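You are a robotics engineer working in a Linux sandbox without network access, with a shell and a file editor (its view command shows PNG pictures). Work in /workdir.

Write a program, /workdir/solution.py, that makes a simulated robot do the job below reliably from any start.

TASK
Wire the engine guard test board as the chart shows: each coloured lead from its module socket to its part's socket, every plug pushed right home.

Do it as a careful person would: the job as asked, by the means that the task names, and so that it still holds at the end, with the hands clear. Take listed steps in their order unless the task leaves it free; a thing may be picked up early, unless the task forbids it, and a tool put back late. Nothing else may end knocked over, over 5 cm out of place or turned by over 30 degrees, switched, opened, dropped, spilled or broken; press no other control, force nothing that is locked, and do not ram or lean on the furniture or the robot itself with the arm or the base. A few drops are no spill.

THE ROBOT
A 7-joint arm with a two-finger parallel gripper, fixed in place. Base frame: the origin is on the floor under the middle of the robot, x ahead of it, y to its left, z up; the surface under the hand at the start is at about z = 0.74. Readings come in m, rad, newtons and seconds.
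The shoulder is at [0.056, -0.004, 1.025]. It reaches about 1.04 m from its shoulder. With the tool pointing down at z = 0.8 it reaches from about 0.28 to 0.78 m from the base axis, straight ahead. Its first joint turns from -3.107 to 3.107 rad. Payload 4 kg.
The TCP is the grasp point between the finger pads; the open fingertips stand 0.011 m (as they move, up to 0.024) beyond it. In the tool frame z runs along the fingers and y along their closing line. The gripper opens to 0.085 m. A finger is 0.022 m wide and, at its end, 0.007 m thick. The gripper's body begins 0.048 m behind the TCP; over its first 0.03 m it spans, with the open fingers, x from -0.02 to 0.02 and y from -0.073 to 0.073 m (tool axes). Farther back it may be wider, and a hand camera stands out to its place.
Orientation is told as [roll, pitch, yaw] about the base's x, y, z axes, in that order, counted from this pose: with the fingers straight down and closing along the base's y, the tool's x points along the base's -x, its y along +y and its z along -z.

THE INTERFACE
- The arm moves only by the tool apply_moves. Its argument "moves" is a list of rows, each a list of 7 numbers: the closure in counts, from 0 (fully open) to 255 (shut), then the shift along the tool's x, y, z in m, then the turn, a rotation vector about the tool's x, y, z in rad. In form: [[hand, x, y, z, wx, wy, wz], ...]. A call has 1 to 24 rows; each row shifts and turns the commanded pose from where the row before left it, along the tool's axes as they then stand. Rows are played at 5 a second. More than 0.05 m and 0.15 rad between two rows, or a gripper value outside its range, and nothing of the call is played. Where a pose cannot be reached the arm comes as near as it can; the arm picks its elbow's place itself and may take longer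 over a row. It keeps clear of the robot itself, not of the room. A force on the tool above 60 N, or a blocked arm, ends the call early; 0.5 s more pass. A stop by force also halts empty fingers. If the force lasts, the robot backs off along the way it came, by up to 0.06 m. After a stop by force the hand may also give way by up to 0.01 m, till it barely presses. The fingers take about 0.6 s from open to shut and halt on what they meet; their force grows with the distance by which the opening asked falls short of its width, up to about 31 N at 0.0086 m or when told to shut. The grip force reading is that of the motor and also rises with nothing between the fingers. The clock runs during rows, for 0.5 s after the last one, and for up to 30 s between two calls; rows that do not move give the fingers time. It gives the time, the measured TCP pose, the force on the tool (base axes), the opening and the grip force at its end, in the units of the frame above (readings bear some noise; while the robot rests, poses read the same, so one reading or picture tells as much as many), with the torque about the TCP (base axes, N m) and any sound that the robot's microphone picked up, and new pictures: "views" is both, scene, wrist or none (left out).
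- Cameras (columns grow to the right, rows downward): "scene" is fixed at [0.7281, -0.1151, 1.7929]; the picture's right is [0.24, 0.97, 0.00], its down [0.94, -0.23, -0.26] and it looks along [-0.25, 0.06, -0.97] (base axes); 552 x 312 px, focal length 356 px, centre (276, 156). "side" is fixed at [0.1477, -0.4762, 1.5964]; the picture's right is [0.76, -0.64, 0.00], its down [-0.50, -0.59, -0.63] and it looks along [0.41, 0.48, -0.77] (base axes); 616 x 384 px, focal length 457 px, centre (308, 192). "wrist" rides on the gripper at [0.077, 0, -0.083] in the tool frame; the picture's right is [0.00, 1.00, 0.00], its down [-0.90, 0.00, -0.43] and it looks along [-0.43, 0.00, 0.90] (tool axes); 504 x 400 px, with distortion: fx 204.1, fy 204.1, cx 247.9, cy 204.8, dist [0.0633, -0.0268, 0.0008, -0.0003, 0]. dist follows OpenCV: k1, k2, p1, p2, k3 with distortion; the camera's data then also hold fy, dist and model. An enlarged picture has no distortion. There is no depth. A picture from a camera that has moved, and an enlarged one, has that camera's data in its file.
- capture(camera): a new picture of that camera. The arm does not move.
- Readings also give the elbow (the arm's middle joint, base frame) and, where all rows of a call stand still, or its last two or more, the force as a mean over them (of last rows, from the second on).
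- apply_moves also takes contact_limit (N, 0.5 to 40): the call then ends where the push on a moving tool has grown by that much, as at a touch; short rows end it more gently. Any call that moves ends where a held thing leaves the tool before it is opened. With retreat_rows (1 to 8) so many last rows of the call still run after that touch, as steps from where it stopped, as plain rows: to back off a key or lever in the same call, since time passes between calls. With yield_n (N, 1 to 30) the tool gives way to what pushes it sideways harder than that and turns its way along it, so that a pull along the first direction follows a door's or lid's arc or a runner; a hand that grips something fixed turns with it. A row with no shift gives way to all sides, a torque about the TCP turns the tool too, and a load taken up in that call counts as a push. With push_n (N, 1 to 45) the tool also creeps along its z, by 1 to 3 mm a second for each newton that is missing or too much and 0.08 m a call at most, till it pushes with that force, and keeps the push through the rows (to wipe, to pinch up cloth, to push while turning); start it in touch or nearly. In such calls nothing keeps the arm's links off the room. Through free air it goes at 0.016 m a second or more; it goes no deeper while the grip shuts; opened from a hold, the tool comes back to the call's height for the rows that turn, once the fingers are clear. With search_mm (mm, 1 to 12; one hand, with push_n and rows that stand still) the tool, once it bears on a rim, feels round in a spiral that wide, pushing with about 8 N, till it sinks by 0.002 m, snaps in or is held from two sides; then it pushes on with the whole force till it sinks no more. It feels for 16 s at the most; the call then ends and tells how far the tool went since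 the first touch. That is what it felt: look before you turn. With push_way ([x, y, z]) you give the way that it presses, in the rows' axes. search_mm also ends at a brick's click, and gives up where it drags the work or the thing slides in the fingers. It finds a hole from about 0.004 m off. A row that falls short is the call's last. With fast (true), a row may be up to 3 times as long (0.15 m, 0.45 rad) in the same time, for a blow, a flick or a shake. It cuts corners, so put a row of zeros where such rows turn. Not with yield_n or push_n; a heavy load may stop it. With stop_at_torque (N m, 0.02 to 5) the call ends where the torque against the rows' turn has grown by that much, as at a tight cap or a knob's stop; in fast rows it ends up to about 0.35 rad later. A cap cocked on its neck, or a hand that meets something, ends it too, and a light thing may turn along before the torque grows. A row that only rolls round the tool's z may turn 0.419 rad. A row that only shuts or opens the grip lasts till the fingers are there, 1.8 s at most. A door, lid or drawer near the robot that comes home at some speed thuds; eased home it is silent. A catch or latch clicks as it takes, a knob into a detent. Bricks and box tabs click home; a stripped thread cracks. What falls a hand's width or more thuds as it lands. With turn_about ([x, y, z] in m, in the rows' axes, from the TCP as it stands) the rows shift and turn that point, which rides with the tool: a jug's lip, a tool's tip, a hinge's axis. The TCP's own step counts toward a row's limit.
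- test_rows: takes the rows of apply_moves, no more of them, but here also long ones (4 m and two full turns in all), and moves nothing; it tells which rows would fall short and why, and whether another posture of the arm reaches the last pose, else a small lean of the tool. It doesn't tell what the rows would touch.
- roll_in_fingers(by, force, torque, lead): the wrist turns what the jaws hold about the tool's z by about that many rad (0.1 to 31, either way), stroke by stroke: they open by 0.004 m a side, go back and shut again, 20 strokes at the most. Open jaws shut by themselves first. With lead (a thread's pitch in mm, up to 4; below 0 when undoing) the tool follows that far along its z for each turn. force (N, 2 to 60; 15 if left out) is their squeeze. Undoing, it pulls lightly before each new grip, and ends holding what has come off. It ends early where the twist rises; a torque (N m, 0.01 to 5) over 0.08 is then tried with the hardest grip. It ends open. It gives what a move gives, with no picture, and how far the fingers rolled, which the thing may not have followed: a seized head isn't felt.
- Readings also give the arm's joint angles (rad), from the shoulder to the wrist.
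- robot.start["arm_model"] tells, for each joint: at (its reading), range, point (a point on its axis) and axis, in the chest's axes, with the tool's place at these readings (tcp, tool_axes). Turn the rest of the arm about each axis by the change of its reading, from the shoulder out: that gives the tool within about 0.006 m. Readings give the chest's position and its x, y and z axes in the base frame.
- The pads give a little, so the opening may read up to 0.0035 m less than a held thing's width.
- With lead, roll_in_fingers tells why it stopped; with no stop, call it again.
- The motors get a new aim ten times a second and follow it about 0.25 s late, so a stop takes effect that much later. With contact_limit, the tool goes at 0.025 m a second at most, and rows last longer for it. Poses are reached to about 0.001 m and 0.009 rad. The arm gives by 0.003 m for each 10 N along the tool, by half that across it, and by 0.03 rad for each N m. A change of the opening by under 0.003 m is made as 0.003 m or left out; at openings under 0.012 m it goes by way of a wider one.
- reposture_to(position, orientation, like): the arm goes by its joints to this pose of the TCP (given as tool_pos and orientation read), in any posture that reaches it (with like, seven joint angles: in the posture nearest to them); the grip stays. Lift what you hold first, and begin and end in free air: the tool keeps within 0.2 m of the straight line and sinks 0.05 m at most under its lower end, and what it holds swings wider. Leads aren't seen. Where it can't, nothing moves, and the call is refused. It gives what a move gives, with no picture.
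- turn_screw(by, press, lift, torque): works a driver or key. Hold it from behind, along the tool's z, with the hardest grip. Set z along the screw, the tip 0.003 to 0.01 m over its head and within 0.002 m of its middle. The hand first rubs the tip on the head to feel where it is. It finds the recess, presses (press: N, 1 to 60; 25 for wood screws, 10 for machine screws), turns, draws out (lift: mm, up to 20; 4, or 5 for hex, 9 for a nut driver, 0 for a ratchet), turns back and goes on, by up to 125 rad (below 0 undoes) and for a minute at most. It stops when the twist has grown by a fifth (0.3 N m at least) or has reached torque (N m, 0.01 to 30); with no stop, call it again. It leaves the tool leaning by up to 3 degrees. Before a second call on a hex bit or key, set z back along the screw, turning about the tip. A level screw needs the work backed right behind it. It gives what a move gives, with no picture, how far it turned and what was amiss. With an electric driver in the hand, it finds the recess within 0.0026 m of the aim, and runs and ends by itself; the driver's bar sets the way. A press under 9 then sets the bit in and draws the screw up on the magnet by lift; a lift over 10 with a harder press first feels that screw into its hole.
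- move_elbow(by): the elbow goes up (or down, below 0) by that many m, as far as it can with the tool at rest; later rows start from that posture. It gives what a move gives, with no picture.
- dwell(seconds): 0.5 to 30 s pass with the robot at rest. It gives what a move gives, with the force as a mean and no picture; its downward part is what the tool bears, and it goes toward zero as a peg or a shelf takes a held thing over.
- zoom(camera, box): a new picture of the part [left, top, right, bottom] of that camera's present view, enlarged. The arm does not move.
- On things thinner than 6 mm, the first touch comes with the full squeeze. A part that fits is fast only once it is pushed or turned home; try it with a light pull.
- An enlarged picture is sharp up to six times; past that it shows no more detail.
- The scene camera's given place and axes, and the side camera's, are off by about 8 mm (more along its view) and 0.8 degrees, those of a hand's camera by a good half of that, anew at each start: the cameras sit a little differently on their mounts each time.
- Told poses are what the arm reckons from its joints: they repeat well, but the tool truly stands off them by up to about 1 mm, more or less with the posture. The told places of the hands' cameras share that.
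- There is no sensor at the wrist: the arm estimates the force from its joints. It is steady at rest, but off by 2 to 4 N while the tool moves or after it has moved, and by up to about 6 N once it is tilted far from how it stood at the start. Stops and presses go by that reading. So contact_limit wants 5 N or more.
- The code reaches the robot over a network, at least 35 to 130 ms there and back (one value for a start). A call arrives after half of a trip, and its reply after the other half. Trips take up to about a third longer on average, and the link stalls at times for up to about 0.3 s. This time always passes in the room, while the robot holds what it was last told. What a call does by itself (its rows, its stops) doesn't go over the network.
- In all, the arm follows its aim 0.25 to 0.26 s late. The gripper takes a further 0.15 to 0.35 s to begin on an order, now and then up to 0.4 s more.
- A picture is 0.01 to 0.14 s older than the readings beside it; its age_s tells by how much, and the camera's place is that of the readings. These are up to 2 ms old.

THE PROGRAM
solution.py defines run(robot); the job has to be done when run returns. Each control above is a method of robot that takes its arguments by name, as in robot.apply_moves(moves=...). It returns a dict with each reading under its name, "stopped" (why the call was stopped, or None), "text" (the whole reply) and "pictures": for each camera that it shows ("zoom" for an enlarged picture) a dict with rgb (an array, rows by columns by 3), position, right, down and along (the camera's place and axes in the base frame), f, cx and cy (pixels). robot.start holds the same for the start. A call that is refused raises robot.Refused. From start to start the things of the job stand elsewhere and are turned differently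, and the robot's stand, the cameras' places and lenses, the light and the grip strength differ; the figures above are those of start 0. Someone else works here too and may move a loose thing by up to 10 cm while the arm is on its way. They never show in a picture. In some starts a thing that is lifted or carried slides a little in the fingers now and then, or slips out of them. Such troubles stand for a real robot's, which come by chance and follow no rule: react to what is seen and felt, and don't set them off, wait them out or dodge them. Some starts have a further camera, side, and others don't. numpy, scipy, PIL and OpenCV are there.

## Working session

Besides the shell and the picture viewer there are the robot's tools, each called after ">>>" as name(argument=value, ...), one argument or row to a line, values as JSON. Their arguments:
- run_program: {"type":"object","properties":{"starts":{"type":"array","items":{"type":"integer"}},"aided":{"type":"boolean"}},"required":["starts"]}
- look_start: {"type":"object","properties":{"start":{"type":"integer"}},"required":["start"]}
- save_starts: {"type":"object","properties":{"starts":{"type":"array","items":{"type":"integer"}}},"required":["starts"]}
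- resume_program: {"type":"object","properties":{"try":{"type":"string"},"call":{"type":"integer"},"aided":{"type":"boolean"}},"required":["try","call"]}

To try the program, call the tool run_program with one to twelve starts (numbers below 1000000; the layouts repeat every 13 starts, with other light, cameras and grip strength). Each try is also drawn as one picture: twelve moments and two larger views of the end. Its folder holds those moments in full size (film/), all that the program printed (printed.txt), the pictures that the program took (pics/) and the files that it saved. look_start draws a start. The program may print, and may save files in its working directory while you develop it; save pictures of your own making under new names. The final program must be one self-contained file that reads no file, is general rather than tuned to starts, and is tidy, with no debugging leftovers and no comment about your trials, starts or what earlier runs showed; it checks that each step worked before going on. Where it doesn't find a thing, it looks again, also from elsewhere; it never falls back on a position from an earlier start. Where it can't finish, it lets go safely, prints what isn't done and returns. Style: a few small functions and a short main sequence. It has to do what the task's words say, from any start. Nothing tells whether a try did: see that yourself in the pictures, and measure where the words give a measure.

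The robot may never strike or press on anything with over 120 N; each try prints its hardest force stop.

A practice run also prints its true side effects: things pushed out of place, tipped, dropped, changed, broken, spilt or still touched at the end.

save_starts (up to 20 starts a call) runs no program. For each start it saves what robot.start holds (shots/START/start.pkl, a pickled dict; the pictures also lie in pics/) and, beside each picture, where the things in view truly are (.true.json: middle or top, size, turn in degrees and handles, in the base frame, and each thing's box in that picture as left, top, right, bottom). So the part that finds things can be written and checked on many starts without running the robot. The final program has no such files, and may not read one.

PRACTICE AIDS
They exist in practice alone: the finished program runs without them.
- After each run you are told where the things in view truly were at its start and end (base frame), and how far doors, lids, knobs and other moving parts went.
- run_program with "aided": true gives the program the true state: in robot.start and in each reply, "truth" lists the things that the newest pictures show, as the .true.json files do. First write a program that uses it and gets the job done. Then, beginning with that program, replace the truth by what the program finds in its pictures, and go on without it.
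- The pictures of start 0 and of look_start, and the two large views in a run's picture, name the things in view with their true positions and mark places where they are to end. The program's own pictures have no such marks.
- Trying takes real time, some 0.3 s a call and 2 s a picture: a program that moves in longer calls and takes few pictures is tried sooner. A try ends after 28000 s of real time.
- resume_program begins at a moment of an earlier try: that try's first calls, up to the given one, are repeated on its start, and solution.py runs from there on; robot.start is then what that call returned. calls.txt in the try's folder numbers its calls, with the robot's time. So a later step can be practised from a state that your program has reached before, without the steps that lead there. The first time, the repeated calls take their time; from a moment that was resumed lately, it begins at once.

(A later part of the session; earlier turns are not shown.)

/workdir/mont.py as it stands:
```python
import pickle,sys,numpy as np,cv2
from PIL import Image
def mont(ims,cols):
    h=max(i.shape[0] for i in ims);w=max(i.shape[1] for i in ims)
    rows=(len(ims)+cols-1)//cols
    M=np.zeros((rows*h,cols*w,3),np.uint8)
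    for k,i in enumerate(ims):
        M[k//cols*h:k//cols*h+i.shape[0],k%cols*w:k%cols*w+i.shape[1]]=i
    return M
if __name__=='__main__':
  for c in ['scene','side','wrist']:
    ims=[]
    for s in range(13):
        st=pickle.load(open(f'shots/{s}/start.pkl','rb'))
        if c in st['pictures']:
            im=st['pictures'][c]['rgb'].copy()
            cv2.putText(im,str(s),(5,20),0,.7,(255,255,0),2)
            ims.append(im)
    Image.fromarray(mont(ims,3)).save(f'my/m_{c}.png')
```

```bash
cd /workdir && cat src/f*.py
```

```text
# ---------------------------------------------------------------- planning

Grasp = namedtuple("Grasp", "cost tool held opening thickness")
Plan = namedtuple("Plan", "grasp onward end tether seat", defaults=[None])


@functools.lru_cache
def grips(slant):
    """Places of the TCP in a plug's frame for fingers that slant so much to its pin, and how firmly each holds."""
    axes, tip = turn([0.0, slant, 0.0]), fingertip(2 * PLUG_RADIUS)
    ends = np.array([[x, 0.0, z] for x in np.arange(-0.014, 0.0141, 0.001) for z in np.arange(-0.028, -0.001, 0.001)])
    x, _, z = np.moveaxis((np.arange(-0.027, 0, 0.001)[:, None] * UP - ends[:, None]) @ axes, -1, 0)
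    within = np.minimum(0.011 - abs(x), -z)
    hold = np.minimum(np.clip(within / 0.003, 0, 1).sum(1), 13) + 300 * np.minimum(within.max(1), 0.009)
    good = (hold > 6) & (ends[:, 2] + 0.011 * abs(np.sin(slant)) < -0.002)
    return (ends - tip * axes[:, 2])[good], hold[good]


def carve(bench, views, middle, half):
    """For each lead colour, the points round `middle` where the views that can tell all show it."""
    ticks = np.arange(-half, half, 0.002)
    grid = np.stack(np.meshgrid(ticks, ticks, np.arange(0.002, 0.04 + half, 0.002)), -1).reshape(-1, 3)
    grid += [middle[0], middle[1], bench.table_z]
    votes = np.zeros((len(grid), len(COLOURS)), np.int8)
    for view in views:
        image, free = view.balanced(bench.grey), view.ranges(bench.fixtures + hand_boxes(view.tool, view.width + 0.003)[:7])
        verdict = np.dstack([np.where(cv2.dilate(likeness(image, colour), np.ones((3, 3))) < 0.5, -9,
                                      view.ranges([b for b in bench.fixtures if colour in b.alike], 0.002) > free)
                             for colour in COLOURS])
        column, row = (np.clip(view.project(grid), -1, free.shape[::-1]).round().astype(int) + 1).T
        seen = np.pad(free, 1)[row, column] > np.linalg.norm(grid - view.camera.at, axis=1) - 0.003
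        votes[seen] += np.pad(verdict, ((1, 1), (1, 1), (0, 0))).astype(np.int8)[row[seen], column[seen]]
    clouds = [grid[filled] for filled in votes.T >= min(3, len(views))]
    return {colour: points[bench.distance(points) > 0.001] for colour, points in zip(COLOURS, clouds)}


def strays(bench, sighting):
    """A height map of the cords and other plugs round a plug."""
    plug = sighting.plug
    points = np.concatenate(list(carve(bench, sighting.views, plug.point(PLUG_MIDDLE), 0.044).values()))
    own = plug.point([[0, 0, z] for z in np.arange(-0.026, 0, 0.002)] + [[0.006, 0, SLEEVE_Z], [0.012, 0, SLEEVE_Z]])
    apart = np.linalg.norm((points[:, None] - own)[..., :2], axis=-1).min(1) > 0.009
    return Ground(bench.board, np.full_like(bench.bare.heights, -1)).with_balls(points[apart], 0.0015)


def grasps(bench, sighting, rng):
    """The ways to take a plug that leave the hand room, the best first."""
    plug, soft, found = sighting.plug, strays(bench, sighting), []
    sleeve = plug.point([[x, 0.0, SLEEVE_Z] for x in np.arange(0.008, SLEEVE_END + 0.003, 0.002)])
    hard = bench.ground(but=plug.at).widened(0.001).lowered(0.0007).with_balls(sleeve, SLEEVE_RADIUS + 0.0003)
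    level_roll = heading(np.cross(UP, plug.axes[:, 2]) @ plug.axes) - np.pi / 2
    for roll, slant in itertools.product(level_roll + np.arange(24) * np.pi / 12, np.radians(SLANTS)):
        rolled = plug.axes @ turn(UP * roll)
        axes, (places, holds) = rolled @ turn([0.0, slant, 0.0]), grips(slant)
        places = plug.at + places @ rolled.T
        if axes[2, 2] > -0.55 or abs(axes[2, 1]) > 0.52 or not in_reach(Frame(places[0], axes)):
            continue
        for opening, penalty in ((0.03, 0), (0.021, 2)):
            fingers = np.r_[hand_points(opening)[0], hand_points(2 * PLUG_RADIUS)[0]] @ axes.T
            free = np.flatnonzero(hard.room(places[:, None] + fingers[np.argsort(fingers[:, 2])[:60]]).min(1) > 0)
            free = free[hard.room(places[free, None] + fingers).min(1, initial=1) > 0]
            if len(free):
                costs = np.sqrt(np.sum(soft.room(places[free, None] + fingers) < 0, 1)) - holds[free]
                tool = Frame(places[free[costs.argmin()]], axes)
                if hard.hand_room(tool, opening) > 0:
                    cost = costs.min() + penalty + 12 * abs(axes[2, 1]) + 4 * (1 + axes[2, 2]) + rng.uniform(0, 1.5)
                    found.append(Grasp(cost, tool, tool.inverse().times(plug), opening, PLUG_GRIP))
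    return sorted(found, key=lambda grasp: grasp.cost)


def cord_stretches(points, rng):
    """The middles and directions of thin, straight stretches among the points."""
    for point in rng.permutation(points)[:150]:
        stretch = points[np.linalg.norm(points - point, axis=1) < 0.016]
        middle = stretch.mean(0)
        spread, ways = np.linalg.eigh((stretch - middle).T @ (stretch - middle) / len(stretch))
        if len(stretch) > 20 and spread[2] > 0.0075 ** 2 and spread[1] < 0.0026 ** 2:
            yield middle, ways[:, 2]


def cord_grasps(bench, clouds, colour, rng):
    """The ways to pinch this colour's cord and no other, the best first: near a plug, so that the two hang apart."""
    ground, tip, found = bench.ground().widened(0.002), fingertip(0.0), []
    others = np.concatenate([points for c, points in clouds.items() if c != colour])
    virtual_plug = Frame(np.array([PLUG_LENGTH / 2, 0.0, 0.016]), turn([0.0, np.pi / 2, 0.0]))
    for middle, along in cord_stretches(clouds[colour], rng):
        leans = [lean * way for lean in (0.0, 0.3, 0.6) for way in (level(heading(middle)), np.sign(along @ middle) * along)]
        for lean, sign in itertools.product(leans[1:], (1, -1)):
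            z = unit(lean * [1, 1, 0] - UP)
            y = sign * unit(np.cross(z, along))
            tool = Frame(middle - (tip - 0.012) * z, np.c_[np.cross(y, z), y, z])
            if abs(z @ along) > 0.75 or not in_reach(tool):
                continue
            tool = tool.moved(max(0.0, -0.0015 - ground.hand_room(tool, 0.024)) * UP)
            cord = tool.local(middle + np.linspace(-0.012, 0.012, 25)[:, None] * along)
            hold = np.clip((tip - cord[:, 2]) / 0.006, 0, 1) @ (abs(cord[:, :2]) < [0.011, 0.005]).all(1)
            span = Box(tool, (-0.014, -0.028, tip - 0.045), (0.014, 0.028, tip + 0.004))
            own = clouds[colour][np.linalg.norm(np.cross(clouds[colour] - middle, along), axis=1) > 0.006]
            crowding = 4 * np.sqrt(np.sum(span.distance(others) < 0)) + np.sqrt(np.sum(span.distance(own) < 0))
            from_plug = min(np.linalg.norm(middle - place) for place in bench.last_seen[colour])
            cost = crowding - min(hold, 12) + 5 * np.linalg.norm(lean) + 150 * from_plug + rng.uniform(0, 2)
            found += [Grasp(cost, tool, virtual_plug, 0.024, CORD_GRIP)] * int(hold > 3)
    return sorted(found, key=lambda grasp: grasp.cost)


def stage(bench, socket):
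    """The place in front of a part's socket where its lead's other plug is to wait."""
    return bench.board.point([-0.31, 1.6 * SOCKETS[socket][1], -BOARD_HEIGHT])


def lane(bench, socket):
    """Points along the way from a part's socket to its waiting place."""
    return np.linspace(stage(bench, socket), bench.holes[socket], 6)[:4]


def curl(bench, sighting, colour):
    """The way round (1: anticlockwise from above) that a standing plug's cord bends where it leaves the sleeve."""
    points = sighting.plug.local(carve(bench, sighting.views, sighting.plug.at, 0.06)[colour]) - [SLEEVE_END, 0.0, SLEEVE_Z]
    points = points[points[:, 0] > 0]
    if len(points) < 2:
        return 1.0
    piece = fclusterdata(points, 0.003, criterion="distance")
    return np.copysign(1, -points[piece == piece[np.linalg.norm(points, axis=1).argmin()], 1].mean())


def seats(bench, socket, grasp, ground, unwind):
    """The frames, with their costs, in which a grasped plug can go into a socket: with its cord towards the robot,
    or turned on by about `unwind` to take a loop of cord off its pin."""
    sleeve = heading(-bench.board.axes[:, 0]) - 0.4 * np.sign(SOCKETS[socket][1]) * (socket in PART_SOCKETS)
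    sleeve = heading(grasp.tool.axes @ grasp.held.axes[:, 0]) + unwind if unwind else sleeve
    for turned in (0.0, 0.3, -0.3, 0.6, -0.6, 0.9, -0.9):
        seat = upright(bench.holes[socket], sleeve + turned)
        tool = seat.moved(0.004 * UP).times(grasp.held.inverse())
        right_way = unwind * (lean_and_spin(tool)[1] - lean_and_spin(grasp.tool)[1]) >= 0
        if right_way and tool.axes[2, 2] < -0.55 and in_reach(tool) and ground.hand_room(tool, RELEASE_OPENING) > 0.002:
            yield 4 * abs(turned) + 10 * (1 + tool.axes[2, 2]), seat


def free_spots(bench, near, tether):
    """Places on the open table that leave a cord from `tether` nearly straight, and what speaks against each."""
    spots = bench.board.point(plane_grid(np.array([-0.11, 0.02, -BOARD_HEIGHT]), (0.23, 0.37), 0.02).reshape(-1, 3))
    slack = 0.255 - np.linalg.norm(spots - tether, axis=1)
    good = (bench.bare.widened(0.045).room(spots) > -0.001) & (slack > 0) & (slack < 0.16)
    spots, costs = spots[good], 1.3 * slack[good] + 1.1 * np.linalg.norm(spots[good] - near, axis=1)
    for socket in bench.plugged:
        if not bench.anchored(socket) and np.linalg.norm(bench.holes[socket] - tether) > 0.01:
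            costs += 3 * np.clip(0.06 - np.linalg.norm(spots[:, None] - lane(bench, socket), axis=-1).min(1), 0, 1)
    around = spots[:, None] + plane_grid(np.zeros(3), (0.04, 0.04), 0.003).reshape(-1, 3)
    clutter = [view.sample(np.max(list(masks.values()), 0), around).mean(1) for view, masks in bench.tiles.values()]
    return spots, costs + np.max(clutter, 0, initial=0)


def layings(bench, grasp, tether):
    """Tool poses that lay a grasped plug on the table, the best first: turned so that it can be taken again for
    plugging in, but little, with its sleeve towards `tether`, so that the cord lets it lie, and not as before."""
    held, ground = grasp.held, bench.ground()
    slant = np.arctan2(held.axes[0, 2], held.axes[2, 2])
    side = 1 if slant > -0.1 else -1
    spots, costs = free_spots(bench, grasp.tool.at, tether)
    pins = np.arange(0, 2 * np.pi, np.pi / 18)
    turns = np.array([tilted(pin + (side < 0) * np.pi, np.clip(side * np.pi / 2 - slant, -0.65, 0.85)) for pin in pins])
    costs = costs[:, None] - 0.1 * unit(tether - spots) @ (turns @ held.axes[:, 0]).T
    costs -= 0.15 * turns @ held.axes[:, 2] @ grasp.tool.axes @ held.axes[:, 2]
    for before in bench.laid:
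        costs += np.outer(np.clip(0.5 - 3 * np.linalg.norm(spots - before.at, axis=1), 0, 1),
                          np.clip(turns @ held.axes[:, 2] @ before.axes[:, 2], 0, 1))
    ends = held.point([[0, 0, PIN_LENGTH], [0, 0, 0], [0, 0, -PLUG_LENGTH], [SLEEVE_END, 0, SLEEVE_Z]])
    lowest = min(np.min(hand_points(2 * PLUG_RADIUS)[0] @ turns[0, 2]), np.min(ends @ turns[0, 2] - [0.002, 0.007, 0.007, 0.005]))
    for i, j in zip(*np.unravel_index(np.argsort(costs, axis=None), costs.shape)):
        tool = Frame(spots[i] - turns[j] @ held.point(PLUG_MIDDLE) * [1, 1, 0] + (0.002 - lowest) * UP, turns[j])
        poses = [tool] + [Frame(spots[i] + 0.028 * UP, tilted(pins[j] + off, lean)) for off, lean in ((-0.2, 0.97), (0.2, 0.97), (0, 0.5))]
        if all(map(in_reach, poses)) and all(ground.hand_room(pose, 0.03) > 0 for pose in poses):
            yield tool


def aloft(bench, point, height, like=None):
    """A pose in reach with the TCP at this height over the board's top, above `point` or on its near side;
    where it can be, turned like another."""
    x, y, _ = bench.board.local(point)
    lean, spin = lean_and_spin(like) if like else (np.zeros(2), 0.0)
    for back in np.arange(0.0, 0.3, 0.03):
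        at = bench.board.point([min(x, 0.09) - back, y, height])
        for pose in itertools.chain((Frame(at, tool_axes(lean * share, spin)) for share in (1, 0.5)),
                                    leaning_poses(at, np.zeros(3), spin)):
            if posture(pose)[1] > 0.05 and bench.clear(pose):
                return pose
    return PARKED


def hoisting(bench, mate, landing, end):
    """Poses that take a lead up until its other plug hangs free, and then set that plug down at `landing`."""
    return [aloft(bench, mate, 0.2), aloft(bench, mate, 0.42), aloft(bench, landing, 0.42, end), aloft(bench, landing, 0.27, end)]


def worth_trying(bench, grasp):
    """Whether no grasp like this one has missed, and few others at this place."""
    near = [tool.change_to(grasp.tool) for tool in bench.missed if np.linalg.norm(tool.at - grasp.tool.at) < 0.025]
    return len(near) < 3 and all(np.linalg.norm(change[3:]) > 0.3 for change in near)


def tether_of(bench, socket):
    """Where the other end of this socket's lead is plugged in, or else is to wait."""
    return bench.holes[bench.partner(socket)] if bench.anchored(socket) else stage(bench, socket)


def plug_plans(bench, socket, seen, rng):
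    """What could be done next with a lead's plugs, the best first: to plug one in, or else to lay one better."""
    standing, ground, options = [s for s in seen if s.standing], bench.ground(), []
    for sighting in standing or seen:
        mate = next((s for s in seen if s is not sighting), sighting).plug.at
        looped = bench.anchored(socket) and sighting.standing and np.linalg.norm(sighting.plug.at - bench.holes[socket]) < 0.02
        unwind = UNWINDING * curl(bench, sighting, bench.wiring[socket]) if looped else 0.0
        found = [grasp for grasp in grasps(bench, sighting, rng) if worth_trying(bench, grasp)]
        options += [(grasp.cost + LAY_COST, grasp, mate, None) for grasp in found[:6]]
        for grasp in found[:80 if looped else 40] * (len(standing) < 2):
            options += [(grasp.cost + cost, grasp, mate, seat)
                        for cost, seat in itertools.islice(seats(bench, socket, grasp, ground, unwind), 2)]
    for _, grasp, mate, seat in sorted(options, key=lambda option: option[0]):
        tether = mate if len(standing) == 2 else tether_of(bench, socket)
        for end in [seat.times(grasp.held.inverse())] if seat else itertools.islice(layings(bench, grasp, tether), 3):
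            held_fast = bench.anchored(socket) or len(standing) == 2
            lift = [end.moved(HOVER * UP)] if held_fast else hoisting(bench, mate, tether, end)
            yield Plan(grasp, lift + [end.moved(0.065 * UP)], end, tether, seat)


def cord_plans(arm, bench, socket, rng):
    """Plans to lift a lead by its cord, near where its plugs were seen, and to lay it on the open table."""
    colour, tether = bench.wiring[socket], tether_of(bench, socket)
    for outward, place in itertools.product((0.04, -0.05), sorted(bench.last_seen[colour], key=np.linalg.norm)[:3]):
        middle = np.r_[place[:2] + outward * unit((place - bench.board.at)[:2]), bench.table_z + 0.04]
        views = close_views(arm, bench, middle, 0.26, 0.28)
        found = cord_grasps(bench, carve(bench, views, middle, 0.1), colour, rng) if len(views) > 1 else []
        for grasp in [grasp for grasp in found if worth_trying(bench, grasp)][:8]:
            for end in itertools.islice(layings(bench, grasp, tether), 1):
                lift = [end.moved(HOVER * UP)] if bench.anchored(socket) else hoisting(bench, grasp.tool.at, tether, end)
                yield Plan(grasp, lift + [end.moved(0.065 * UP)], end, tether)


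def first_passable(arm, bench, plans):
    """The first plan that the arm can carry out clear of the furniture, with the route to its grasp; or two Nones."""
    for plan in plans:
        over = plan.grasp.tool.moved(HOVER * UP)
        if all(bench.bare.hand_room(pose, 0.03) > 0.02 for pose in path([over, *plan.onward], 0.04)):
            goals = route(arm, bench, over)
            if goals and arm.can([*goals, plan.grasp.tool, over, *plan.onward, plan.end]):
                return plan, goals
    return None, None
```

```bash
cd /workdir && cat src/g*.py; cat mk.sh ed.py dev/trace.py; cat t_miss.py rl.py resume.py
```

```text
# ---------------------------------------------------------------- handling

def holds(arm, grasp):
    return grasp.thickness[0] < arm.width < grasp.thickness[1]


def take(arm, grasp, goals):
    """Goes to a grasp and, unless the fingers land on something, takes it; tells whether it is held."""
    arm.go(*goals)
    arm.open_to(grasp.opening)
    arm.go(grasp.tool.moved(0.02 * UP), step=0.02, rest=2)
    free = arm.force
    arm.go(grasp.tool, step=0.005, rest=2, bearing=True)
    if (arm.force - free)[2] < 12:
        arm.open_to(0.0)
    if not holds(arm, grasp):
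        arm.open_to(grasp.opening)
    arm.go(grasp.tool.moved(0.03 * UP), step=0.006, rest=0, bearing=True)
    arm.go(grasp.tool.moved(HOVER * UP), step=0.02)
    return holds(arm, grasp)


def carry(arm, plan):
    """Takes what is held through a plan's poses; gives up where the lead catches on something or slips away."""
    for pose in plan.onward:
        may_tauten = pose.at[2] > arm.aim.at[2] + 0.15 or len(plan.onward) == 2
        if not arm.go(pose, step=0.03, **({"contact_limit": 12} if may_tauten else {})) or not holds(arm, plan.grasp):
            return False
    return True


def let_go(arm, opening):
    arm.open_to(opening)
    arm.go(arm.aim.moved(0.07 * UP), step=0.02)


def set_down(arm, tool):
    arm.go(tool, step=0.015, rest=2, bearing=True)
    let_go(arm, 0.03)


def lay_aside(arm, bench, plan):
    """Lays what is held on a free part of the table near where it came from, if it can get there."""
    for tool in itertools.islice(layings(bench, plan.grasp, plan.tether), 15):
        over = tool.moved(HOVER * UP)
        if all(bench.bare.hand_room(pose, 0.03) > 0.02 for pose in path([arm.aim, over], 0.04)) and arm.can([over, tool]):
            if arm.go(over, step=0.025, contact_limit=15):
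                set_down(arm, tool)
            return


def pushes(arm, home, start, most, count):
    """Pushes down towards `home` in short steps with up to about `most` N, giving way to sideways forces,
    which would jam the pin. Yields the height left and the force after each."""
    free, shift = arm.force, start * UP
    for step in range(count):
        arm.go(home.moved(shift + 0.0007 * level(2.4 * step) * (step > 4)), step=0.004, rest=2, bearing=True)
        gap, push = arm.pose.at - home.at, arm.force - free
        yield gap[2], push[2]
        shift += (0.00015 * push - 0.6 * gap) * [1, 1, 0] * (push[2] > 4) - 0.0025 * UP * (push[2] < most)


def start_pin(arm, seat, held):
    """Puts the held plug's pin into its socket as far as it goes lightly, feeling round for the hole if need be.
    The plug may have slid in the fingers, so depths count from where the pin has met the board."""
    sideways, stops = unit(np.cross(UP, seat.times(held.inverse()).axes[:, 1])), []
    for x, y in FEELING:
        surface, touch = max(stops[-3:], default=PIN_LENGTH), 0.0
        home = seat.moved(x * sideways + y * np.cross(UP, sideways)).times(held.inverse())
        top = max(surface, PIN_LENGTH)
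        arm.go(home.moved((top + 0.007) * UP), step=0.015, rest=2)
        for out, force in pushes(arm, home, top - 0.0045, 14, 10):
            touch, depth = max(touch, out * (force > 2.2)), surface - out
            if out < 0.002 or (depth > 0.0105 and force > 7) or (depth < 0.0025 and force > 9):
                break
        if touch - out > (0.002 if depth > 0.0095 else 0.0045) or (stops and depth > 0.004 and force > 7):
            arm.go(arm.pose, step=0.004, bearing=True)
            return True
        stops.append(out)
        arm.go(home.moved((max(top, out) + 0.009) * UP), step=0.01, rest=0, bearing=True)
        if out < 0.003 or not arm.holding:
            break
    return False


def press_home(arm, bench, socket):
    """Presses on the plug in a socket with the shut fingers; tells whether it is home. One that was home before
    gets only a touch if it is still down, and may feel a little high, as a cord can lie on it."""
    top, tips, again = bench.holes[socket] + PLUG_LENGTH * UP, fingertip(0.0) * UP, socket in bench.plugged
    home = next(itertools.chain(leaning_poses(top, tips, lean_and_spin(arm.aim)[1]), leaning_poses(top, tips, 0.0)))
    allowed = 0.0037 if again else 0.0008
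    arm.go(home.moved(0.07 * UP))
    arm.open_to(0.0)
    arm.go(home.moved(0.02 * UP), step=0.02, rest=2)
    for gap, force in pushes(arm, home, -0.004, 47, 18):
        low = gap < (0.003 if "snap" in arm.heard else allowed)
        if gap < -0.002 or arm.reading["stopped"] or (low and again) or (force > 22 and (low or gap > 0.012)):
            break
    arm.go(home.moved(HOVER * UP), step=0.02)
    return -0.002 < gap < allowed


def park(arm, bench):
    """Sets down what is still held; brings the hand back over the table's near side, in the arm's plain posture."""
    if arm.holding:
        set_down(arm, arm.aim.moved((0.025 - bench.ground().hand_room(arm.aim, 0.03)) * UP))
    arm.open_to(WIDE_OPEN)
    goals = bench and route(arm, bench, PARKED)
    if not (goals and arm.go(*goals)):
        shift = PARKED.at - arm.aim.at
        arm.play([arm.aim.moved(shift * [t ** 2, t ** 2, 2 * t - t ** 2]) for t in np.linspace(0.05, 1, 20)])
    arm.repose(PARKED)


def deliver(arm, bench, socket, plan):
    """Carries out a plan from the moment that its grasp is held. What doesn't get there is laid aside."""
    arrived = carry(arm, plan)
    arm.heard.discard("snap")
    bench.missed += [] if arrived else [plan.grasp.tool]
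    if arrived and not plan.seat:
        set_down(arm, plan.end)
        bench.laid.append(plan.end.times(plan.grasp.held))
    elif arrived and start_pin(arm, plan.seat, plan.grasp.held):
        let_go(arm, RELEASE_OPENING)
        if press_home(arm, bench, socket):
            bench.plugged[socket], bench.laid = plan.seat, []
        else:
            bench.strike_off(socket)
    elif arm.holding:
        arm.go(arm.aim.moved(arrived * HOVER * UP), step=0.02)
        lay_aside(arm, bench, plan)


def work_on(arm, bench, socket, rng):
    """One step towards a plug that is home in this socket."""
    colour = bench.wiring[socket]
    seen = find_plugs(arm, bench, colour, 1 if bench.anchored(socket) else 2)
    park(arm, bench)
    plans = itertools.chain(plug_plans(bench, socket, seen, rng), cord_plans(arm, bench, socket, rng))
    plan, goals = first_passable(arm, bench, plans)
    if not plan:
        bench.missed.clear()
        if bench.anchored(socket):
            bench.strike_off(bench.partner(socket))
    elif not take(arm, plan.grasp, goals):
        bench.missed.append(plan.grasp.tool)
    else:
        bench.unseated.pop(colour, None)
        deliver(arm, bench, socket, plan)
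        bench.racked = {hole: c for hole, c in bench.racked.items() if c != colour}
        bench.last_seen[colour] = [plan.tether] + [arm.aim.at] * (socket not in bench.plugged)


def check_all(arm, bench):
    """Feels for each wired plug once more and strikes off any that is no longer home."""
    for _ in range(2):
        arm.heard.clear()
        for socket in sorted(bench.plugged):
            if not press_home(arm, bench, socket):
                bench.strike_off(socket)
        if "pop" not in arm.heard:
            break


def next_socket(bench, steps):
    """The socket to work on. The parts' row comes first: leads near the robot first, but none on top of another.
    Then the module's row: the lead that lies uppermost first. One that is begun goes on, till it has taken many steps."""
    def rank(socket):
        if socket in MODULE_SOCKETS:
            return steps[socket] // 8 + 1.5, steps[socket] % 8 == 0, -list(bench.plugged).index(bench.partner(socket))
        nearness = min([bench.board.local(place)[0] for place in bench.last_seen[bench.wiring[socket]]], default=1.0)
        loose = [place for i in PART_SOCKETS if i not in bench.plugged and i != socket for place in bench.last_seen[bench.wiring[i]]]
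        covers = any(np.linalg.norm(lane(bench, socket) - place, axis=1).min() < 0.08 for place in loose)
        return steps[socket] // 4, steps[socket] % 4 == 0, nearness + 0.1 * covers

    return min((i for i in range(len(SOCKETS)) if i not in bench.plugged and (i in PART_SOCKETS or bench.anchored(i))), key=rank)


def wire_all(arm, bench):
    rng, steps = np.random.default_rng(0), np.zeros(len(SOCKETS), int)
    for tile in TILES:
        view = survey(arm, bench, tile)
        for colour in COLOURS if view else ():
            bench.last_seen[colour] += [p for p in blobs(bench, view, colour)[:2] if bench.fixtures[0].distance(p) > 0.013]
    while len(bench.plugged) < len(SOCKETS) and steps.sum() < MOST_STEPS:
        socket = next_socket(bench, steps)
        steps[socket] += 1
        with contextlib.suppress(arm.robot.Refused):
            work_on(arm, bench, socket, rng)
            if len(bench.plugged) == len(SOCKETS) or "pop" in arm.heard:
                check_all(arm, bench)
        park(arm, bench)


def find_bench(arm):
    """The bench with its board measured and its chart read, or None."""
    board = spot_board(arm)
    board, views = fit_board(arm, board) if board else (None, None)
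    bench = board and Bench(board, views)
    if bench:
        bench.wiring = read_chart(arm, bench)
    return bench if bench and bench.wiring else None


def run(robot):
    arm = Arm(robot)
    park(arm, None)
    bench = find_bench(arm) or find_bench(arm)
    if bench is None:
        print("Not done: the board or its chart could not be made out, so nothing is wired.")
        return park(arm, None)
    wire_all(arm, bench)
    for socket, colour in enumerate(bench.wiring):
        if socket not in bench.plugged:
            print(f"Not done: the {colour} lead isn't home in its {'part' if socket in PART_SOCKETS else 'module'} socket.")
#!/bin/bash
cd /workdir; cat src/*.py dev/trace.py "$@" > solution.py; python -m pyflakes solution.py 2>/dev/null | head; python -c "import ast;ast.parse(open('solution.py').read())"
def sub(f,a,b):
    s=open(f).read(); assert s.count(a)==1,(f,a[:50],s.count(a)); open(f,'w').write(s.replace(a,b))
def between(f,a,b,new):
    s=open(f).read(); i=s.index(a); j=s.index(b,i); open(f,'w').write(s[:i]+new+s[j:])
A,B,C,D,E,F,G=['src/'+n+'.py' for n in 'a_head b_arm c_view d_board e_plug f_plan g_act'.split()]; T='dev/trace.py'


# ---- tracing
import pickle,time,traceback
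LOG=open('log.txt','w'); SHEET=[]; DATA=[]; G={}
def say(*a): print(f"[{G['arm'].reading['clock']:.0f}]" if 'arm' in G else '',*a,file=LOG,flush=True)
def plain(o):
    if isinstance(o,View): return pack(o)
    if isinstance(o,Frame): return tuple(o)
    if isinstance(o,dict): return {k:plain(v) for k,v in o.items()}
    if isinstance(o,(list,tuple)): return [plain(v) for v in o]
    return o
def pack(v):
    d=plain(vars(v)); d['rgb']=cv2.imencode('.jpg',v.rgb[...,::-1],[cv2.IMWRITE_JPEG_QUALITY,97,cv2.IMWRITE_JPEG_SAMPLING_FACTOR,cv2.IMWRITE_JPEG_SAMPLING_FACTOR_444])[1]; return d
def loc(p): return ','.join(str(int(round(x*1000))) for x in G['bench'].board.local(p))
def add(im,tag):
    im=cv2.resize(im,(375,300),interpolation=cv2.INTER_AREA); cv2.putText(im,f"{G['arm'].reading['clock']:.0f} {tag}",(3,14),0,.5,(0,255,255),1); SHEET.append(im)
    cv2.imwrite(f'm{len(SHEET):03d}.jpg',im[...,::-1])
def outside(tag,point=None,span=.95):
    arm=G['arm']; c=arm.robot.start['pictures']['scene']; point=G['bench'].board.point([-.1,0,0]) if point is None else point
    x,y,z=camera_frame(c).local(point); u,v=c['cx']+c['f']*x/z,c['cy']+c['f']*y/z; h=c['f']*span/z/2
    H,W=c['rgb'].shape[:2]
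    add(arm.robot.zoom(camera='scene',box=[int(max(0,u-h)),int(max(0,v-h*.8)),int(min(W,u+h)),int(min(H,v+h*.8))])['pictures']['zoom']['rgb'],tag)
class Spy:
    def __init__(s,r): s.r,s.start,s.Refused,s.n=r,r.start,r.Refused,0
    def __getattr__(s,k):
        def call(**kw):
            s.n+=1
            try: out=getattr(s.r,k)(**kw)
            except s.r.Refused as e: say('  REFUSED',k,e); raise
            if out.get('truth'): G['truth']=out['truth']
            if k=='apply_moves':
                notes=[l for l in out['text'].split('\n') if 'heard' in l or 'reach' in l or 'short' in l]
                if out['stopped'] or notes: say('   !',out['stopped'] or '',[n[:150] for n in notes],'F',out['force'],'w',out['gripper_width'])
                G.setdefault('trail',[]).append((round(out['tool_pos'][2]*1000,1),round(out.get('mean force',out['force'])[2]),round(float(np.hypot(*out['force'][:2])))))
            return out
        return call
def wrap(name,after=None,before=None):
    f=globals()[name]
    def g(*a,**k):
        if before: before(*a)
        G['trail']=[]
        r=f(*a,**k)
        if after: after(r,*a)
        return r
    globals()[name]=g
def ang(x): return int(round(np.degrees(x)))
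def desc(p): return f"{loc(p.at)} tilt{ang(np.arccos(-p.axes[2,2]))} pin{ang(heading(p.axes[:,2]))} slv{ang(heading(p.axes[:,0]))}/{ang(np.arcsin(p.axes[2,0]))}"
def a_bench(b,arm):
    if b: G['bench']=b; say('bench',np.round(b.board.at,4),np.round(arm.mount_error,4),b.wiring); DATA.append(('bench',plain([b.board,b.chart,b.grey,b.wiring,arm.mount_error])))
wrap('find_bench',a_bench)
wrap('work_on',lambda r,arm,b,s,rng:(say('  ->','HOME' if s in b.plugged else 'not yet'),outside(f'after {s} {b.wiring[s]}')),lambda arm,b,s,rng:say(f'== socket {s} {b.wiring[s]} call {arm.robot.n}'))
_cv=close_views
def close_views(*a):
    G['views']=_cv(*a); return G['views']
def a_ex(s,arm,b,c,place,known):
    say('  examine',c,loc(place),len(G['views']),s and (desc(s.plug)+' standing'*bool(s.standing))); DATA.append(('examine',arm.reading['clock'],c,place,plain(G['views']),plain(known),s and plain(s.plug)))
wrap('examine',a_ex)
def a_cg(r,b,clouds,c,rng):
    say('  cord grasps',len(r),{k:len(v) for k,v in clouds.items() if len(v)}); DATA.append(('cord',G['arm'].reading['clock'],c,plain(G['views']),clouds))
    if r:
        v=G['views'][0]; im=v.rgb.copy()
        for q in v.project(clouds[c]): cv2.circle(im,(int(q[0]),int(q[1])),0,(255,0,255),-1)
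        for q in v.project(r[0].tool.point([[0,y,.024] for y in(-.012,.012)])): cv2.circle(im,(int(q[0]),int(q[1])),4,(0,255,0),-1)
        add(im,'cord')
wrap('cord_grasps',a_cg)
def a_fp(r,arm,b,plans):
    p=r[0]; G['plan']=p
    if not p: return say('  no plan')
    g=p.grasp; l,sp=lean_and_spin(g.tool)
    say(f"  plan {'insert' if p.seat else 'lay'} {'cord'*(g.thickness==CORD_GRIP)} cost{g.cost:.0f} at {loc(g.tool.at)} lean{ang(np.linalg.norm(l))} spin{ang(sp)} slant{ang(np.arctan2(g.held.axes[0,2],g.held.axes[2,2]))} open{g.opening}",p.seat and f'sleeve{ang(heading(p.seat.axes[:,0]))}' or '')
wrap('first_passable',a_fp)
def a_take(r,arm,g,goals):
    say('  take',r,arm.width,'' if r else G['trail'][-6:])
    if not r: add(arm.zoom(g.tool.at,.15).rgb,'missed')
wrap('take',a_take)
wrap('carry',lambda r,arm,p:say('  carry',r,arm.width,loc(arm.pose.at)))
def b_sp(arm,seat,held):
    v=arm.zoom(arm.pose.times(held).point([0,0,-.005]),.075); im=v.rgb.copy(); P=arm.pose.times(held)
    for q in v.project(np.r_[outline(P.at[None],P.axes[None],v.camera.at)[0][0],P.point([PIN_TIP])]): cv2.circle(im,(int(q[0]),int(q[1])),2,(0,255,0),-1)
    add(im,'held')
def a_sp(r,arm,seat,held):
    z=seat.times(held.inverse()).at[2]*1000
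    say('  start_pin',r,' '.join(f'{a-z:.0f}/{f}/{l}' for a,f,l in G['trail'] if a-z<26))
    if not r or len(G['trail'])>14: add(arm.zoom(seat.at,.08).rgb,f'pin {r}')
wrap('start_pin',a_sp,b_sp)
def a_ph(r,arm,b,s):
    z=(b.holes[s][2]+PLUG_LENGTH+fingertip(0))*1000
    say('  press',s,r,' '.join(f'{a-z:.1f}/{f}/{l}' for a,f,l in G['trail'] if a-z<22))
    if not r: add(arm.zoom(b.holes[s],.1).rgb,'press failed')
wrap('press_home',a_ph)
wrap('set_down',lambda r,arm,t:say('  laid at',loc(t.at),'pin',ang(heading(t.axes@G['plan'].grasp.held.axes[:,2])),'slv',ang(heading(t.axes@G['plan'].grasp.held.axes[:,0]))))
def a_in(r,arm,b):
    say('checked',len(b.plugged))
    if len(b.plugged)<12: return
    park(arm,b); [add(v.rgb,'end') for v in _cv(arm,b,b.holes[:12].mean(0)+.015*UP,.36,.3)]
wrap('check_all',a_in,lambda *a:say('== inspect'))
def b_ns(b,steps):
    if not steps.sum(): say('seen',{c:[loc(p) for p in ps] for c,ps in b.last_seen.items()},b.racked)
wrap('next_socket',None,b_ns)
_run=run; _init=Arm.__init__
def init(self,robot): _init(self,robot); G['arm']=self
Arm.__init__=init
def run(robot):
    try: _run(Spy(robot))
    except Exception: say(traceback.format_exc()); print(traceback.format_exc()[-600:])
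    finally:
        say('end'); pickle.dump(DATA,open('data.pkl','wb'))
        if 'bench' in G: print('plugged',len(G['bench'].plugged),'clock',G['arm'].reading['clock'])
wrap('curl',lambda r,*a:say('  curl',r))
from rl import *
from t_spot import *
import warnings; warnings.simplefilter('ignore')
def views_between(run,t0,t1):
    B,D=replay(run); me=[d for d in D if d[0]=='bench'][0][1][4]
    z=[float(l.split()[1]) for l in open(f'runs/{run}/calls.txt') if 'zoom' in l]
    fs=sorted(glob.glob(f'/workdir/runs/{run}/pics/*_zoom.png'),key=lambda f:int(os.path.basename(f).split('_')[0]))
    out=[]
    for t,f in zip(z,fs):
        j=json.load(open(f[:-3]+'json'))
        if t0<=t<=t1 and j['position'][2]<1.15:
            cam=camera_frame(j); out.append(View(dict(j,rgb=np.array(Image.open(f).convert('RGB'))),me,PARKED.moved(UP),.085))
    return B,out
if __name__=='__main__':
    B,vs=views_between(sys.argv[1],float(sys.argv[2]),float(sys.argv[3])); c=sys.argv[4]; ims=[]; print(B.grey,len(vs))
    for v in vs[:int(sys.argv[5])]:
        print(loc(B,v.camera.at),[loc(B,p) for p in blobs(B,v,c)])
        ims+=[v.rgb,np.dstack([likeness(v.balanced(B.grey),c)*255]*3).astype(np.uint8)]
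    show(ims,2,1.4)
from dl import *
def replay(run):
    D=pickle.load(open(f'/workdir/runs/{run}/data.pkl','rb'))
    board,chart,grey,wiring,me=[d for d in D if d[0]=='bench'][0][1]
    ex=[d for d in D if d[0]=='examine']
    B=Bench(Frame(*board),[mkview(v) for v in ex[0][4]]); B.grey=grey; B.wiring=wiring; B.set_chart(Frame(*chart))
    return B,D
def loc(B,p): return ','.join(str(int(round(x*1000))) for x in B.board.local(p))
def ang(x): return int(round(np.degrees(x)))
def desc(B,p): return f"{loc(B,p.at)} tilt{ang(np.arccos(-p.axes[2,2]))} pin{ang(heading(p.axes[:,2]))} slv{ang(heading(p.axes[:,0]))}/{ang(np.arcsin(p.axes[2,0]))}"
"""resume.py RUN CLOCK [socket=unseated] [nsteps] : writes dev/res.py, prints the call number"""
import sys,re,pickle,numpy as np
run,clock=sys.argv[1],float(sys.argv[2]); bad=[int(s) for s in sys.argv[3].split(',') if s]; n=int(sys.argv[4])
D=pickle.load(open(f'runs/{run}/data.pkl','rb')); board,chart,grey,wiring,me=[d for d in D if d[0]=='bench'][0][1]
plugged=[]
for l in open(f'runs/{run}/log.txt'):
    m=re.match(r'\[(\d+)\]',l)
    if not m or float(m[1])>clock: continue
    m=re.search(r'press (\d+) (\w+)',l)
    if m:
        s=int(m[1])
        if m[2]=='True' and s not in plugged: plugged.append(s)
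        if m[2]=='False' and s in plugged: plugged.remove(s)
calls=[l.split() for l in open(f'runs/{run}/calls.txt')]
print('call',max(int(c[0]) for c in calls if float(c[1])<=clock+.6),'plugged',plugged)
L=lambda a:'np.array(%r)'%np.asarray(a).tolist()
open('dev/res.py','w').write(f'''
def _run(robot):
    robot.start=dict(robot.start); robot.start['pictures']={{**robot.capture(camera='wrist')['pictures'],**robot.capture(camera='scene')['pictures']}}
    arm=Arm(robot); arm.mount_error={L(me)}; arm.closure=255 if arm.width<.02 else 0
    import warnings; warnings.simplefilter('ignore')
    b=Bench(Frame({L(board[0])},{L(board[1])}),[arm.zoom({L(board[0])},.3)]); b.grey={L(grey)}; b.wiring={wiring}; b.set_chart(Frame({L(chart[0])},{L(chart[1])}))
    a_bench(b,arm)
    for s in {plugged}: b.plugged[s]=upright(b.holes[s])
    for s in PART_SOCKETS: b.last_seen[b.wiring[s]]=[stage(b,s)]
    for s in {bad}: b.strike_off(s)
    park(arm,b); rng,steps=np.random.default_rng(0),np.zeros(12,int)
    for _ in range({n}):
        todo=[s for s in {bad} if s not in b.plugged]
        if ({bad} and not todo) or len(b.plugged)==12: break
        s=todo[0] if todo else next_socket(b,steps); steps[s]+=1
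        work_on(arm,b,s,rng)
        if not {bad} and (len(b.plugged)==12 or 'pop' in arm.heard): check_all(arm,b)
        park(arm,b)
    for s in {bad}: [add(v.rgb,'end') for v in _cv(arm,b,b.holes[s]+.014*UP)]
''')
```

```bash
cd /workdir && export OMP_NUM_THREADS=1 && cat dl.py t_spot.py | head -80; ls runs | tail -30; python summ.py 025; df -h /workdir | tail -1; nproc
```

```text
import glob,pickle,sys,numpy as np,cv2
from PIL import Image
from mont import mont
src=''.join(open(f).read() for f in sorted(glob.glob('/workdir/src/*.py')))
open('/tmp/all.py','w').write(src)
exec(compile(src,'/tmp/all.py','exec'),globals())
def mkview(d):
    v=View.__new__(View)
    for k,x in d.items(): setattr(v,k,Frame(*x) if k in('told','tool','camera') else x)
    if v.rgb.ndim<3: v.rgb=np.ascontiguousarray(cv2.imdecode(v.rgb,1)[...,::-1])
    return v
def load(run):
    D=pickle.load(open(f'/workdir/runs/{run}/set.pkl','rb'))
    D['board']=Frame(*D['board'])
    for k in('cal','survey','chart'): D[k]=[mkview(v) for v in D[k]]
    D['close']=[(n,p,[mkview(v) for v in vs]) for n,p,vs in D['close']]
    return D
RUNS=[f'011_start{s}' for s in (1,2,3,4,5,6,9,10)]
def show(ims,cols,scale=None,name='a'):
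    M=mont(ims,cols); scale=scale or min(1,1500/M.shape[1]); M=cv2.resize(M,None,fx=scale,fy=scale,interpolation=cv2.INTER_AREA); Image.fromarray(M).save(f'/workdir/my/{name}.png')
def bench_of(D):
    B=Bench(D['board'],D['cal'])
    for v in D['chart']:
        f=match_chart(B,[v])
        if f: B.set_chart(f[0]); break
    return B
from dl import *
import json,os
def zooms(run,n):
    fs=sorted(glob.glob(f'/workdir/runs/{run}/pics/*_zoom.png'),key=lambda f:int(os.path.basename(f).split('_')[0]))[:n]
    return [dict(json.load(open(f[:-3]+'json')),rgb=np.array(Image.open(f).convert('RGB'))) for f in fs]
class Fake:
    def __init__(s,run): s.p=zooms(run,14); s.mount_error=np.zeros(6); s.aim=PARKED; s.mount=PARKED
    def go(s,*a,**k): pass
    def viewing_poses(s,*a): return iter([])
    def zoom(s,*a): return View(s.p.pop(0),s.mount_error,PARKED,.085)
if __name__=='__main__':
  for d in sorted(glob.glob(f'runs/{sys.argv[1]}*')):
    a=Fake(os.path.basename(d)); b=spot_board(a); f,v=fit_board(a,b)
    print(d,b.at.round(4),round(np.degrees(heading(b.axes[:,0])),1),f and f.at.round(4),a.mount_error.round(4))
018_start22
019_start23
019_start24
019_start25
019_start26
019_start27
019_start28
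019_start29
019_start30
019_start31
019_start32
019_start33
019_start34
020_start34
021_start34
022_start33
023_start29
024_start26
025_start35
025_start36
025_start37
025_start38
025_start39
025_start40
025_start41
025_start42
025_start43
025_start44
025_start45
025_start46
025_start35 31 8gre:L 8gre:I+ 6yel:I+ 7whi:I+ 10red:L 10red:I+ 11bla:I+ 9blu:I+ 4blu:I+ 5bla:L 5bla:0 11bla:I[POP][POP]+ INSPECT[press]+++[press]++ 9blu:xL 9blu:I+ 4blu:I+ 5bla:Ip2+ 3red:I+ 2whi:L 2whi:xI+ 0yel:L 0yel:L 0yel:I+ 1gre:L 1gre:L 1gre:L 1gre:I[reach][take] 1gre:L 1gre:L 1gre:I+ INSPECT++++++++++++
025_start36 21 8gre:I+ 7whi:I+ 6yel:I+ 11bla:I+ 10red:L 10red:I+ 9blu:I+ 4blu:L 4blu:L 4blu:L 4blu:L 4blu:I+ 3red:I+ 5bla:L 5bla:I+ 0yel:I+ 2whi:L 2whi:xL 2whi:I+ 1gre:I+ INSPECT++++++++++++
025_start37 71 8gre:I[take] 8gre:I[pin] 8gre:I[pin] 8gre:I[pin] 7whi:xxxxxI[pin] 7whi:I[pin] 7whi:Ip7[press] 7whi:xxxxI[take] 6yel:xI[carry] 6yel:I[pin] 6yel:I[pin] 6yel:I[pin] 11bla:xxxL[take] 11bla:L[take] 11bla:L[take] 11bla:L[take] 10red:I[carry] 10red:I[pin] 10red:I[pin] 10red:Ip6+ 9blu:I[pin] 9blu:I[pin] 9blu:I[pin] 9blu:I[pin] 9blu:L 9blu:Ip4+ 6yel:xI[pin] 6yel:I[pin] 6yel:I[pin] 6yel:I[pin] 8gre:I[pin] 8gre:I[pin] 8gre:I[pin] 8gre:I[pin] 7whi:xxxxI[take] 7whi:xxxxxxxxxxL 7whi:I[pin] 7whi:Ip6+ 11bla:C[take] 11bla:C[take] 11bla:C[take] 11bla:C[take] 2whi:xI+ 4blu:I+ 3red:L 3red:L 3red:L 3red:I[take] 3red:0 10red:I[POP][POP][take] INSPECT+[press]++ 10red:xC 10red:L 10red:I[pin] 4blu:xI+ 6yel:I[pin] 6yel:I[pin] 6yel:I[pin] 6yel:Ip6+ 0yel:I+ 8gre:I[pin] 8gre:L 8gre:I[pin] 8gre:I[pin] 10red:[reach]I[pin] 10red:L 10red:I[pin] 10red:I[pin] 11bla:L[take] 11bla:L[take] 11bla:L[take]
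025_start38 26 8gre:I+ 7whi:L 7whi:Ip5[press] 7whi:xI[take] 7whi:xI[take] 6yel:I+ 11bla:L 11bla:Ip2+ 10red:I+ 9blu:I+ 7whi:xL[take] 7whi:xL 7whi:I+ 2whi:L[take] 2whi:L[take] 2whi:L[take] 2whi:C[carry] 2whi:I+ 4blu:I+ 3red:I+ 5bla:L 5bla:Ip2+ 0yel:I+ 1gre:L 1gre:I+ INSPECT++++++++++++
025_start39 27 8gre:I+ 7whi:I+ 6yel:xL 6yel:I+ 10red:I+ 11bla:I+ 9blu:L 9blu:I+ 4blu:I+ 5bla:L 5bla:L 5bla:xL 5bla:xL 5bla:I+ 3red:L 3red:L 3red:L 3red:I+ 0yel:L 0yel:L 0yel:I[reach][carry] 0yel:I+ 2whi:L 2whi:L 2whi:I+ 1gre:I+ INSPECT++++++++++++
025_start40 24 8gre:L 8gre:I+ 7whi:L 7whi:Ip8[press] 7whi:xxxI+ 6yel:I+ 10red:I+ 9blu:I+ 11bla:C[take] 11bla:C 11bla:I+ 5bla:L 5bla:L 5bla:L 5bla:I+ 4blu:L 4blu:L 4blu:I+ 3red:I+ 0yel:L 0yel:I+ 2whi:I+ 1gre:I+ INSPECT++++++++++++
025_start41 23 8gre:I+ 6yel:L 6yel:Ip2+ 7whi:I+ 11bla:I+ 10red:L 10red:Ip2+ 9blu:I+ 4blu:I+ 3red:L 3red:I+ 5bla:xC[take] 5bla:L 5bla:L 5bla:I+ 2whi:L 2whi:I+ 0yel:L 0yel:I+ 1gre:L 1gre:L 1gre:I+ INSPECT++++++++++++
025_start42 111 8gre:I+ 7whi:I+ 6yel:I+ 10red:I+ 11bla:C 11bla:xL 11bla:xI+ 9blu:C 9blu:I+ 4blu:L[carry] 4blu:I[take] 4blu:L 4blu:Ip2+ 5bla:0 11bla:I[POP]+ INSPECT+++++++ 5bla:0 11bla:I[POP][press] INSPECT++++++ 11bla:I[POP][press] INSPECT++++++ 11bla:I[POP]+ INSPECT+++++++ 5bla:0 11bla:I[POP][press] INSPECT++++++ 3red:L 3red:L 3red:L 3red:L 3red:I+ 0yel:L 0yel:L 0yel:I+ 2whi:I+ 1gre:I+ 11bla:I[POP][press] INSPECT++++++++++ 11bla:I[POP][press] INSPECT++++++++++ 11bla:xI[POP][press] INSPECT++++++++++ 11bla:I[POP][press] INSPECT++++++++++ 11bla:I[POP][press] INSPECT++++++++++ 11bla:I[POP][press] INSPECT++++++++++ 11bla:I[POP][press] INSPECT++++++++++ 11bla:I[POP][press] INSPECT++++++++++ 11bla:I[POP][press] INSPECT++++++++++ 11bla:I[POP][press] INSPECT++++++++++ 11bla:I[POP][press] INSPECT++++++++++ 11bla:I[POP][press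] INSPECT++++++++++ 11bla:I[POP][press] INSPECT++++++++++ 11bla:I[POP][press] INSPECT++++++++++ 11bla:I[POP]+ INSPECT+++++++++++ 5bla:0 11bla:I[POP][press] INSPECT++++++++++ 11bla:I[POP][press] INSPECT++++++++++ 11bla:I[POP][press] INSPECT++++++++++ 11bla:I[POP][press] INSPECT++++++++++ 11bla:I[POP][press] INSPECT++++++++++ 11bla:I[POP][press] INSPECT++++++++++ 11bla:I[POP][press] INSPECT++++++++++ 11bla:I[POP][press] INSPECT++++++++++ 11bla:I[POP][press] INSPECT++++++++++ 11bla:I[POP][press] INSPECT++++++++++ 11bla:I[POP][press] INSPECT++++++++++ 11bla:I[POP][press] INSPECT++++++++++ 11bla:I[POP][press] INSPECT++++++++++ 11bla:I[POP][press] INSPECT++++++++++ 11bla:I[POP][press] INSPECT++++++++++ 11bla:I[POP][press] INSPECT++++++++++ 11bla:I[POP][press] INSPECT++++++++++ 11bla:I[POP][press] INSPECT++++++++++ 11bla:I[POP]+ INSPECT+++++++++++ 5bla:0 11bla:I[POP]+ INSPECT+++++++++++ 5bla:0 11bla:I[POP][press] INSPECT++++++++++
025_start43 73 8gre:I[carry] 8gre:I+ 7whi:xxxx0 7whi:xxxxxC 7whi:Ip2+ 11bla:xxxxxxC 11bla:xxxxxxI[press] 11bla:L[take] 11bla:xxxxxxL 10red:I+ 6yel:xI[carry] 6yel:xI+ 9blu:I+ 11bla:I[pin] 11bla:I[pin] 11bla:xI[reach][reach][reach][reach][reach][take] 11bla:I[pin] 4blu:L 4blu:L[take] 4blu:L 4blu:I[reach][reach][reach][take] 4blu:I[pin][THUD] 4blu:L 4blu:L 4blu:Ip3+ 0yel:L 0yel:I[pin] 0yel:I[pin] 0yel:Ip5+ 3red:I[pin] 3red:Ip7+ 2whi:xxxI[pin] 2whi:L 2whi:L 2whi:I[slip][take] 2whi:L 2whi:xxxxI[pin] 2whi:C[carry] 2whi:L 1gre:L 1gre:I[pin] 1gre:L 1gre:L 1gre:C[POP][take] INSPECT+++++[press]++ 8gre:xI[take] 8gre:L[POP][THUD][carry] INSPECT++++[press]++ 7whi:xxxxxxxxxxxC 7whi:L 7whi:I+ 8gre:L[take] 8gre:L[take] 8gre:L 8gre:I+ 1gre:I[pin] 1gre:I[take] 1gre:I[take] 11bla:xI[THUD][slip][carry] 11bla:xxxxxxxC 11bla:xxxxxxxL 11bla:xL 1gre:I[take] 1gre:I[take] 1gre:I[take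] 1gre:C[POP] INSPECT+++++[press]++ 8gre:xL[THUD] 8gre:Ip2+ 1gre:L 1gre:I[pin] 1gre:I[take] 1gre:I[take]
025_start44 25 8gre:Ip2+ 7whi:I+ 6yel:L 6yel:Ip2+ 11bla:L 11bla:I+ 10red:L 10red:I+ 9blu:C 9blu:I+ 4blu:L 4blu:I+ 3red:I[press] 3red:I[POP]+ INSPECT++++++++ 5bla:L 5bla:I+ 0yel:I[press] 0yel:I[POP]+ INSPECT++++++++++ 2whi:I+ 1gre:L 1gre:L 1gre:I+ INSPECT++++++++++++
025_start45 27 8gre:L 8gre:I+ 7whi:L 7whi:I+ 6yel:L 6yel:I+ 11bla:L 11bla:I+ 10red:Ip3[press] 10red:I+ 9blu:L 9blu:I+ 4blu:I+ 3red:L 3red:L 3red:L 3red:I[press] 3red:I[POP]+ INSPECT++++++++ 5bla:L 5bla:I+ 0yel:I+ 2whi:L 2whi:xL 2whi:I+ 1gre:I+ INSPECT++++++++++++
025_start46 27 8gre:I+ 7whi:xxI+ 6yel:I+ 11bla:L 11bla:I+ 10red:L 10red:I+ 9blu:L 9blu:L[POP] INSPECT+[press]+++ 7whi:xxI[take] 9blu:I[take] 9blu:I+ 7whi:I[take] 7whi:xI[THUD]+ 2whi:I+ 4blu:I+ 3red:I+ 5bla:L 5bla:L 5bla:I+ 0yel:I[press] 0yel:I[POP]+ INSPECT+++++++++++ 1gre:L 1gre:I+ INSPECT++++++++++++
/dev/vda        252G  3.6G   78G   5% /
1
```

```bash
cd /workdir && export OMP_NUM_THREADS=1 && python t_miss.py 025_start42 1456 1480 black 3
```

```text
[162.49512 152.      132.4375 ] 6
-250,-219,309 ['-389,-101,-20']
-280,1,310 []
-30,1,310 ['-181,161,-20', '-61,-150,10']
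```

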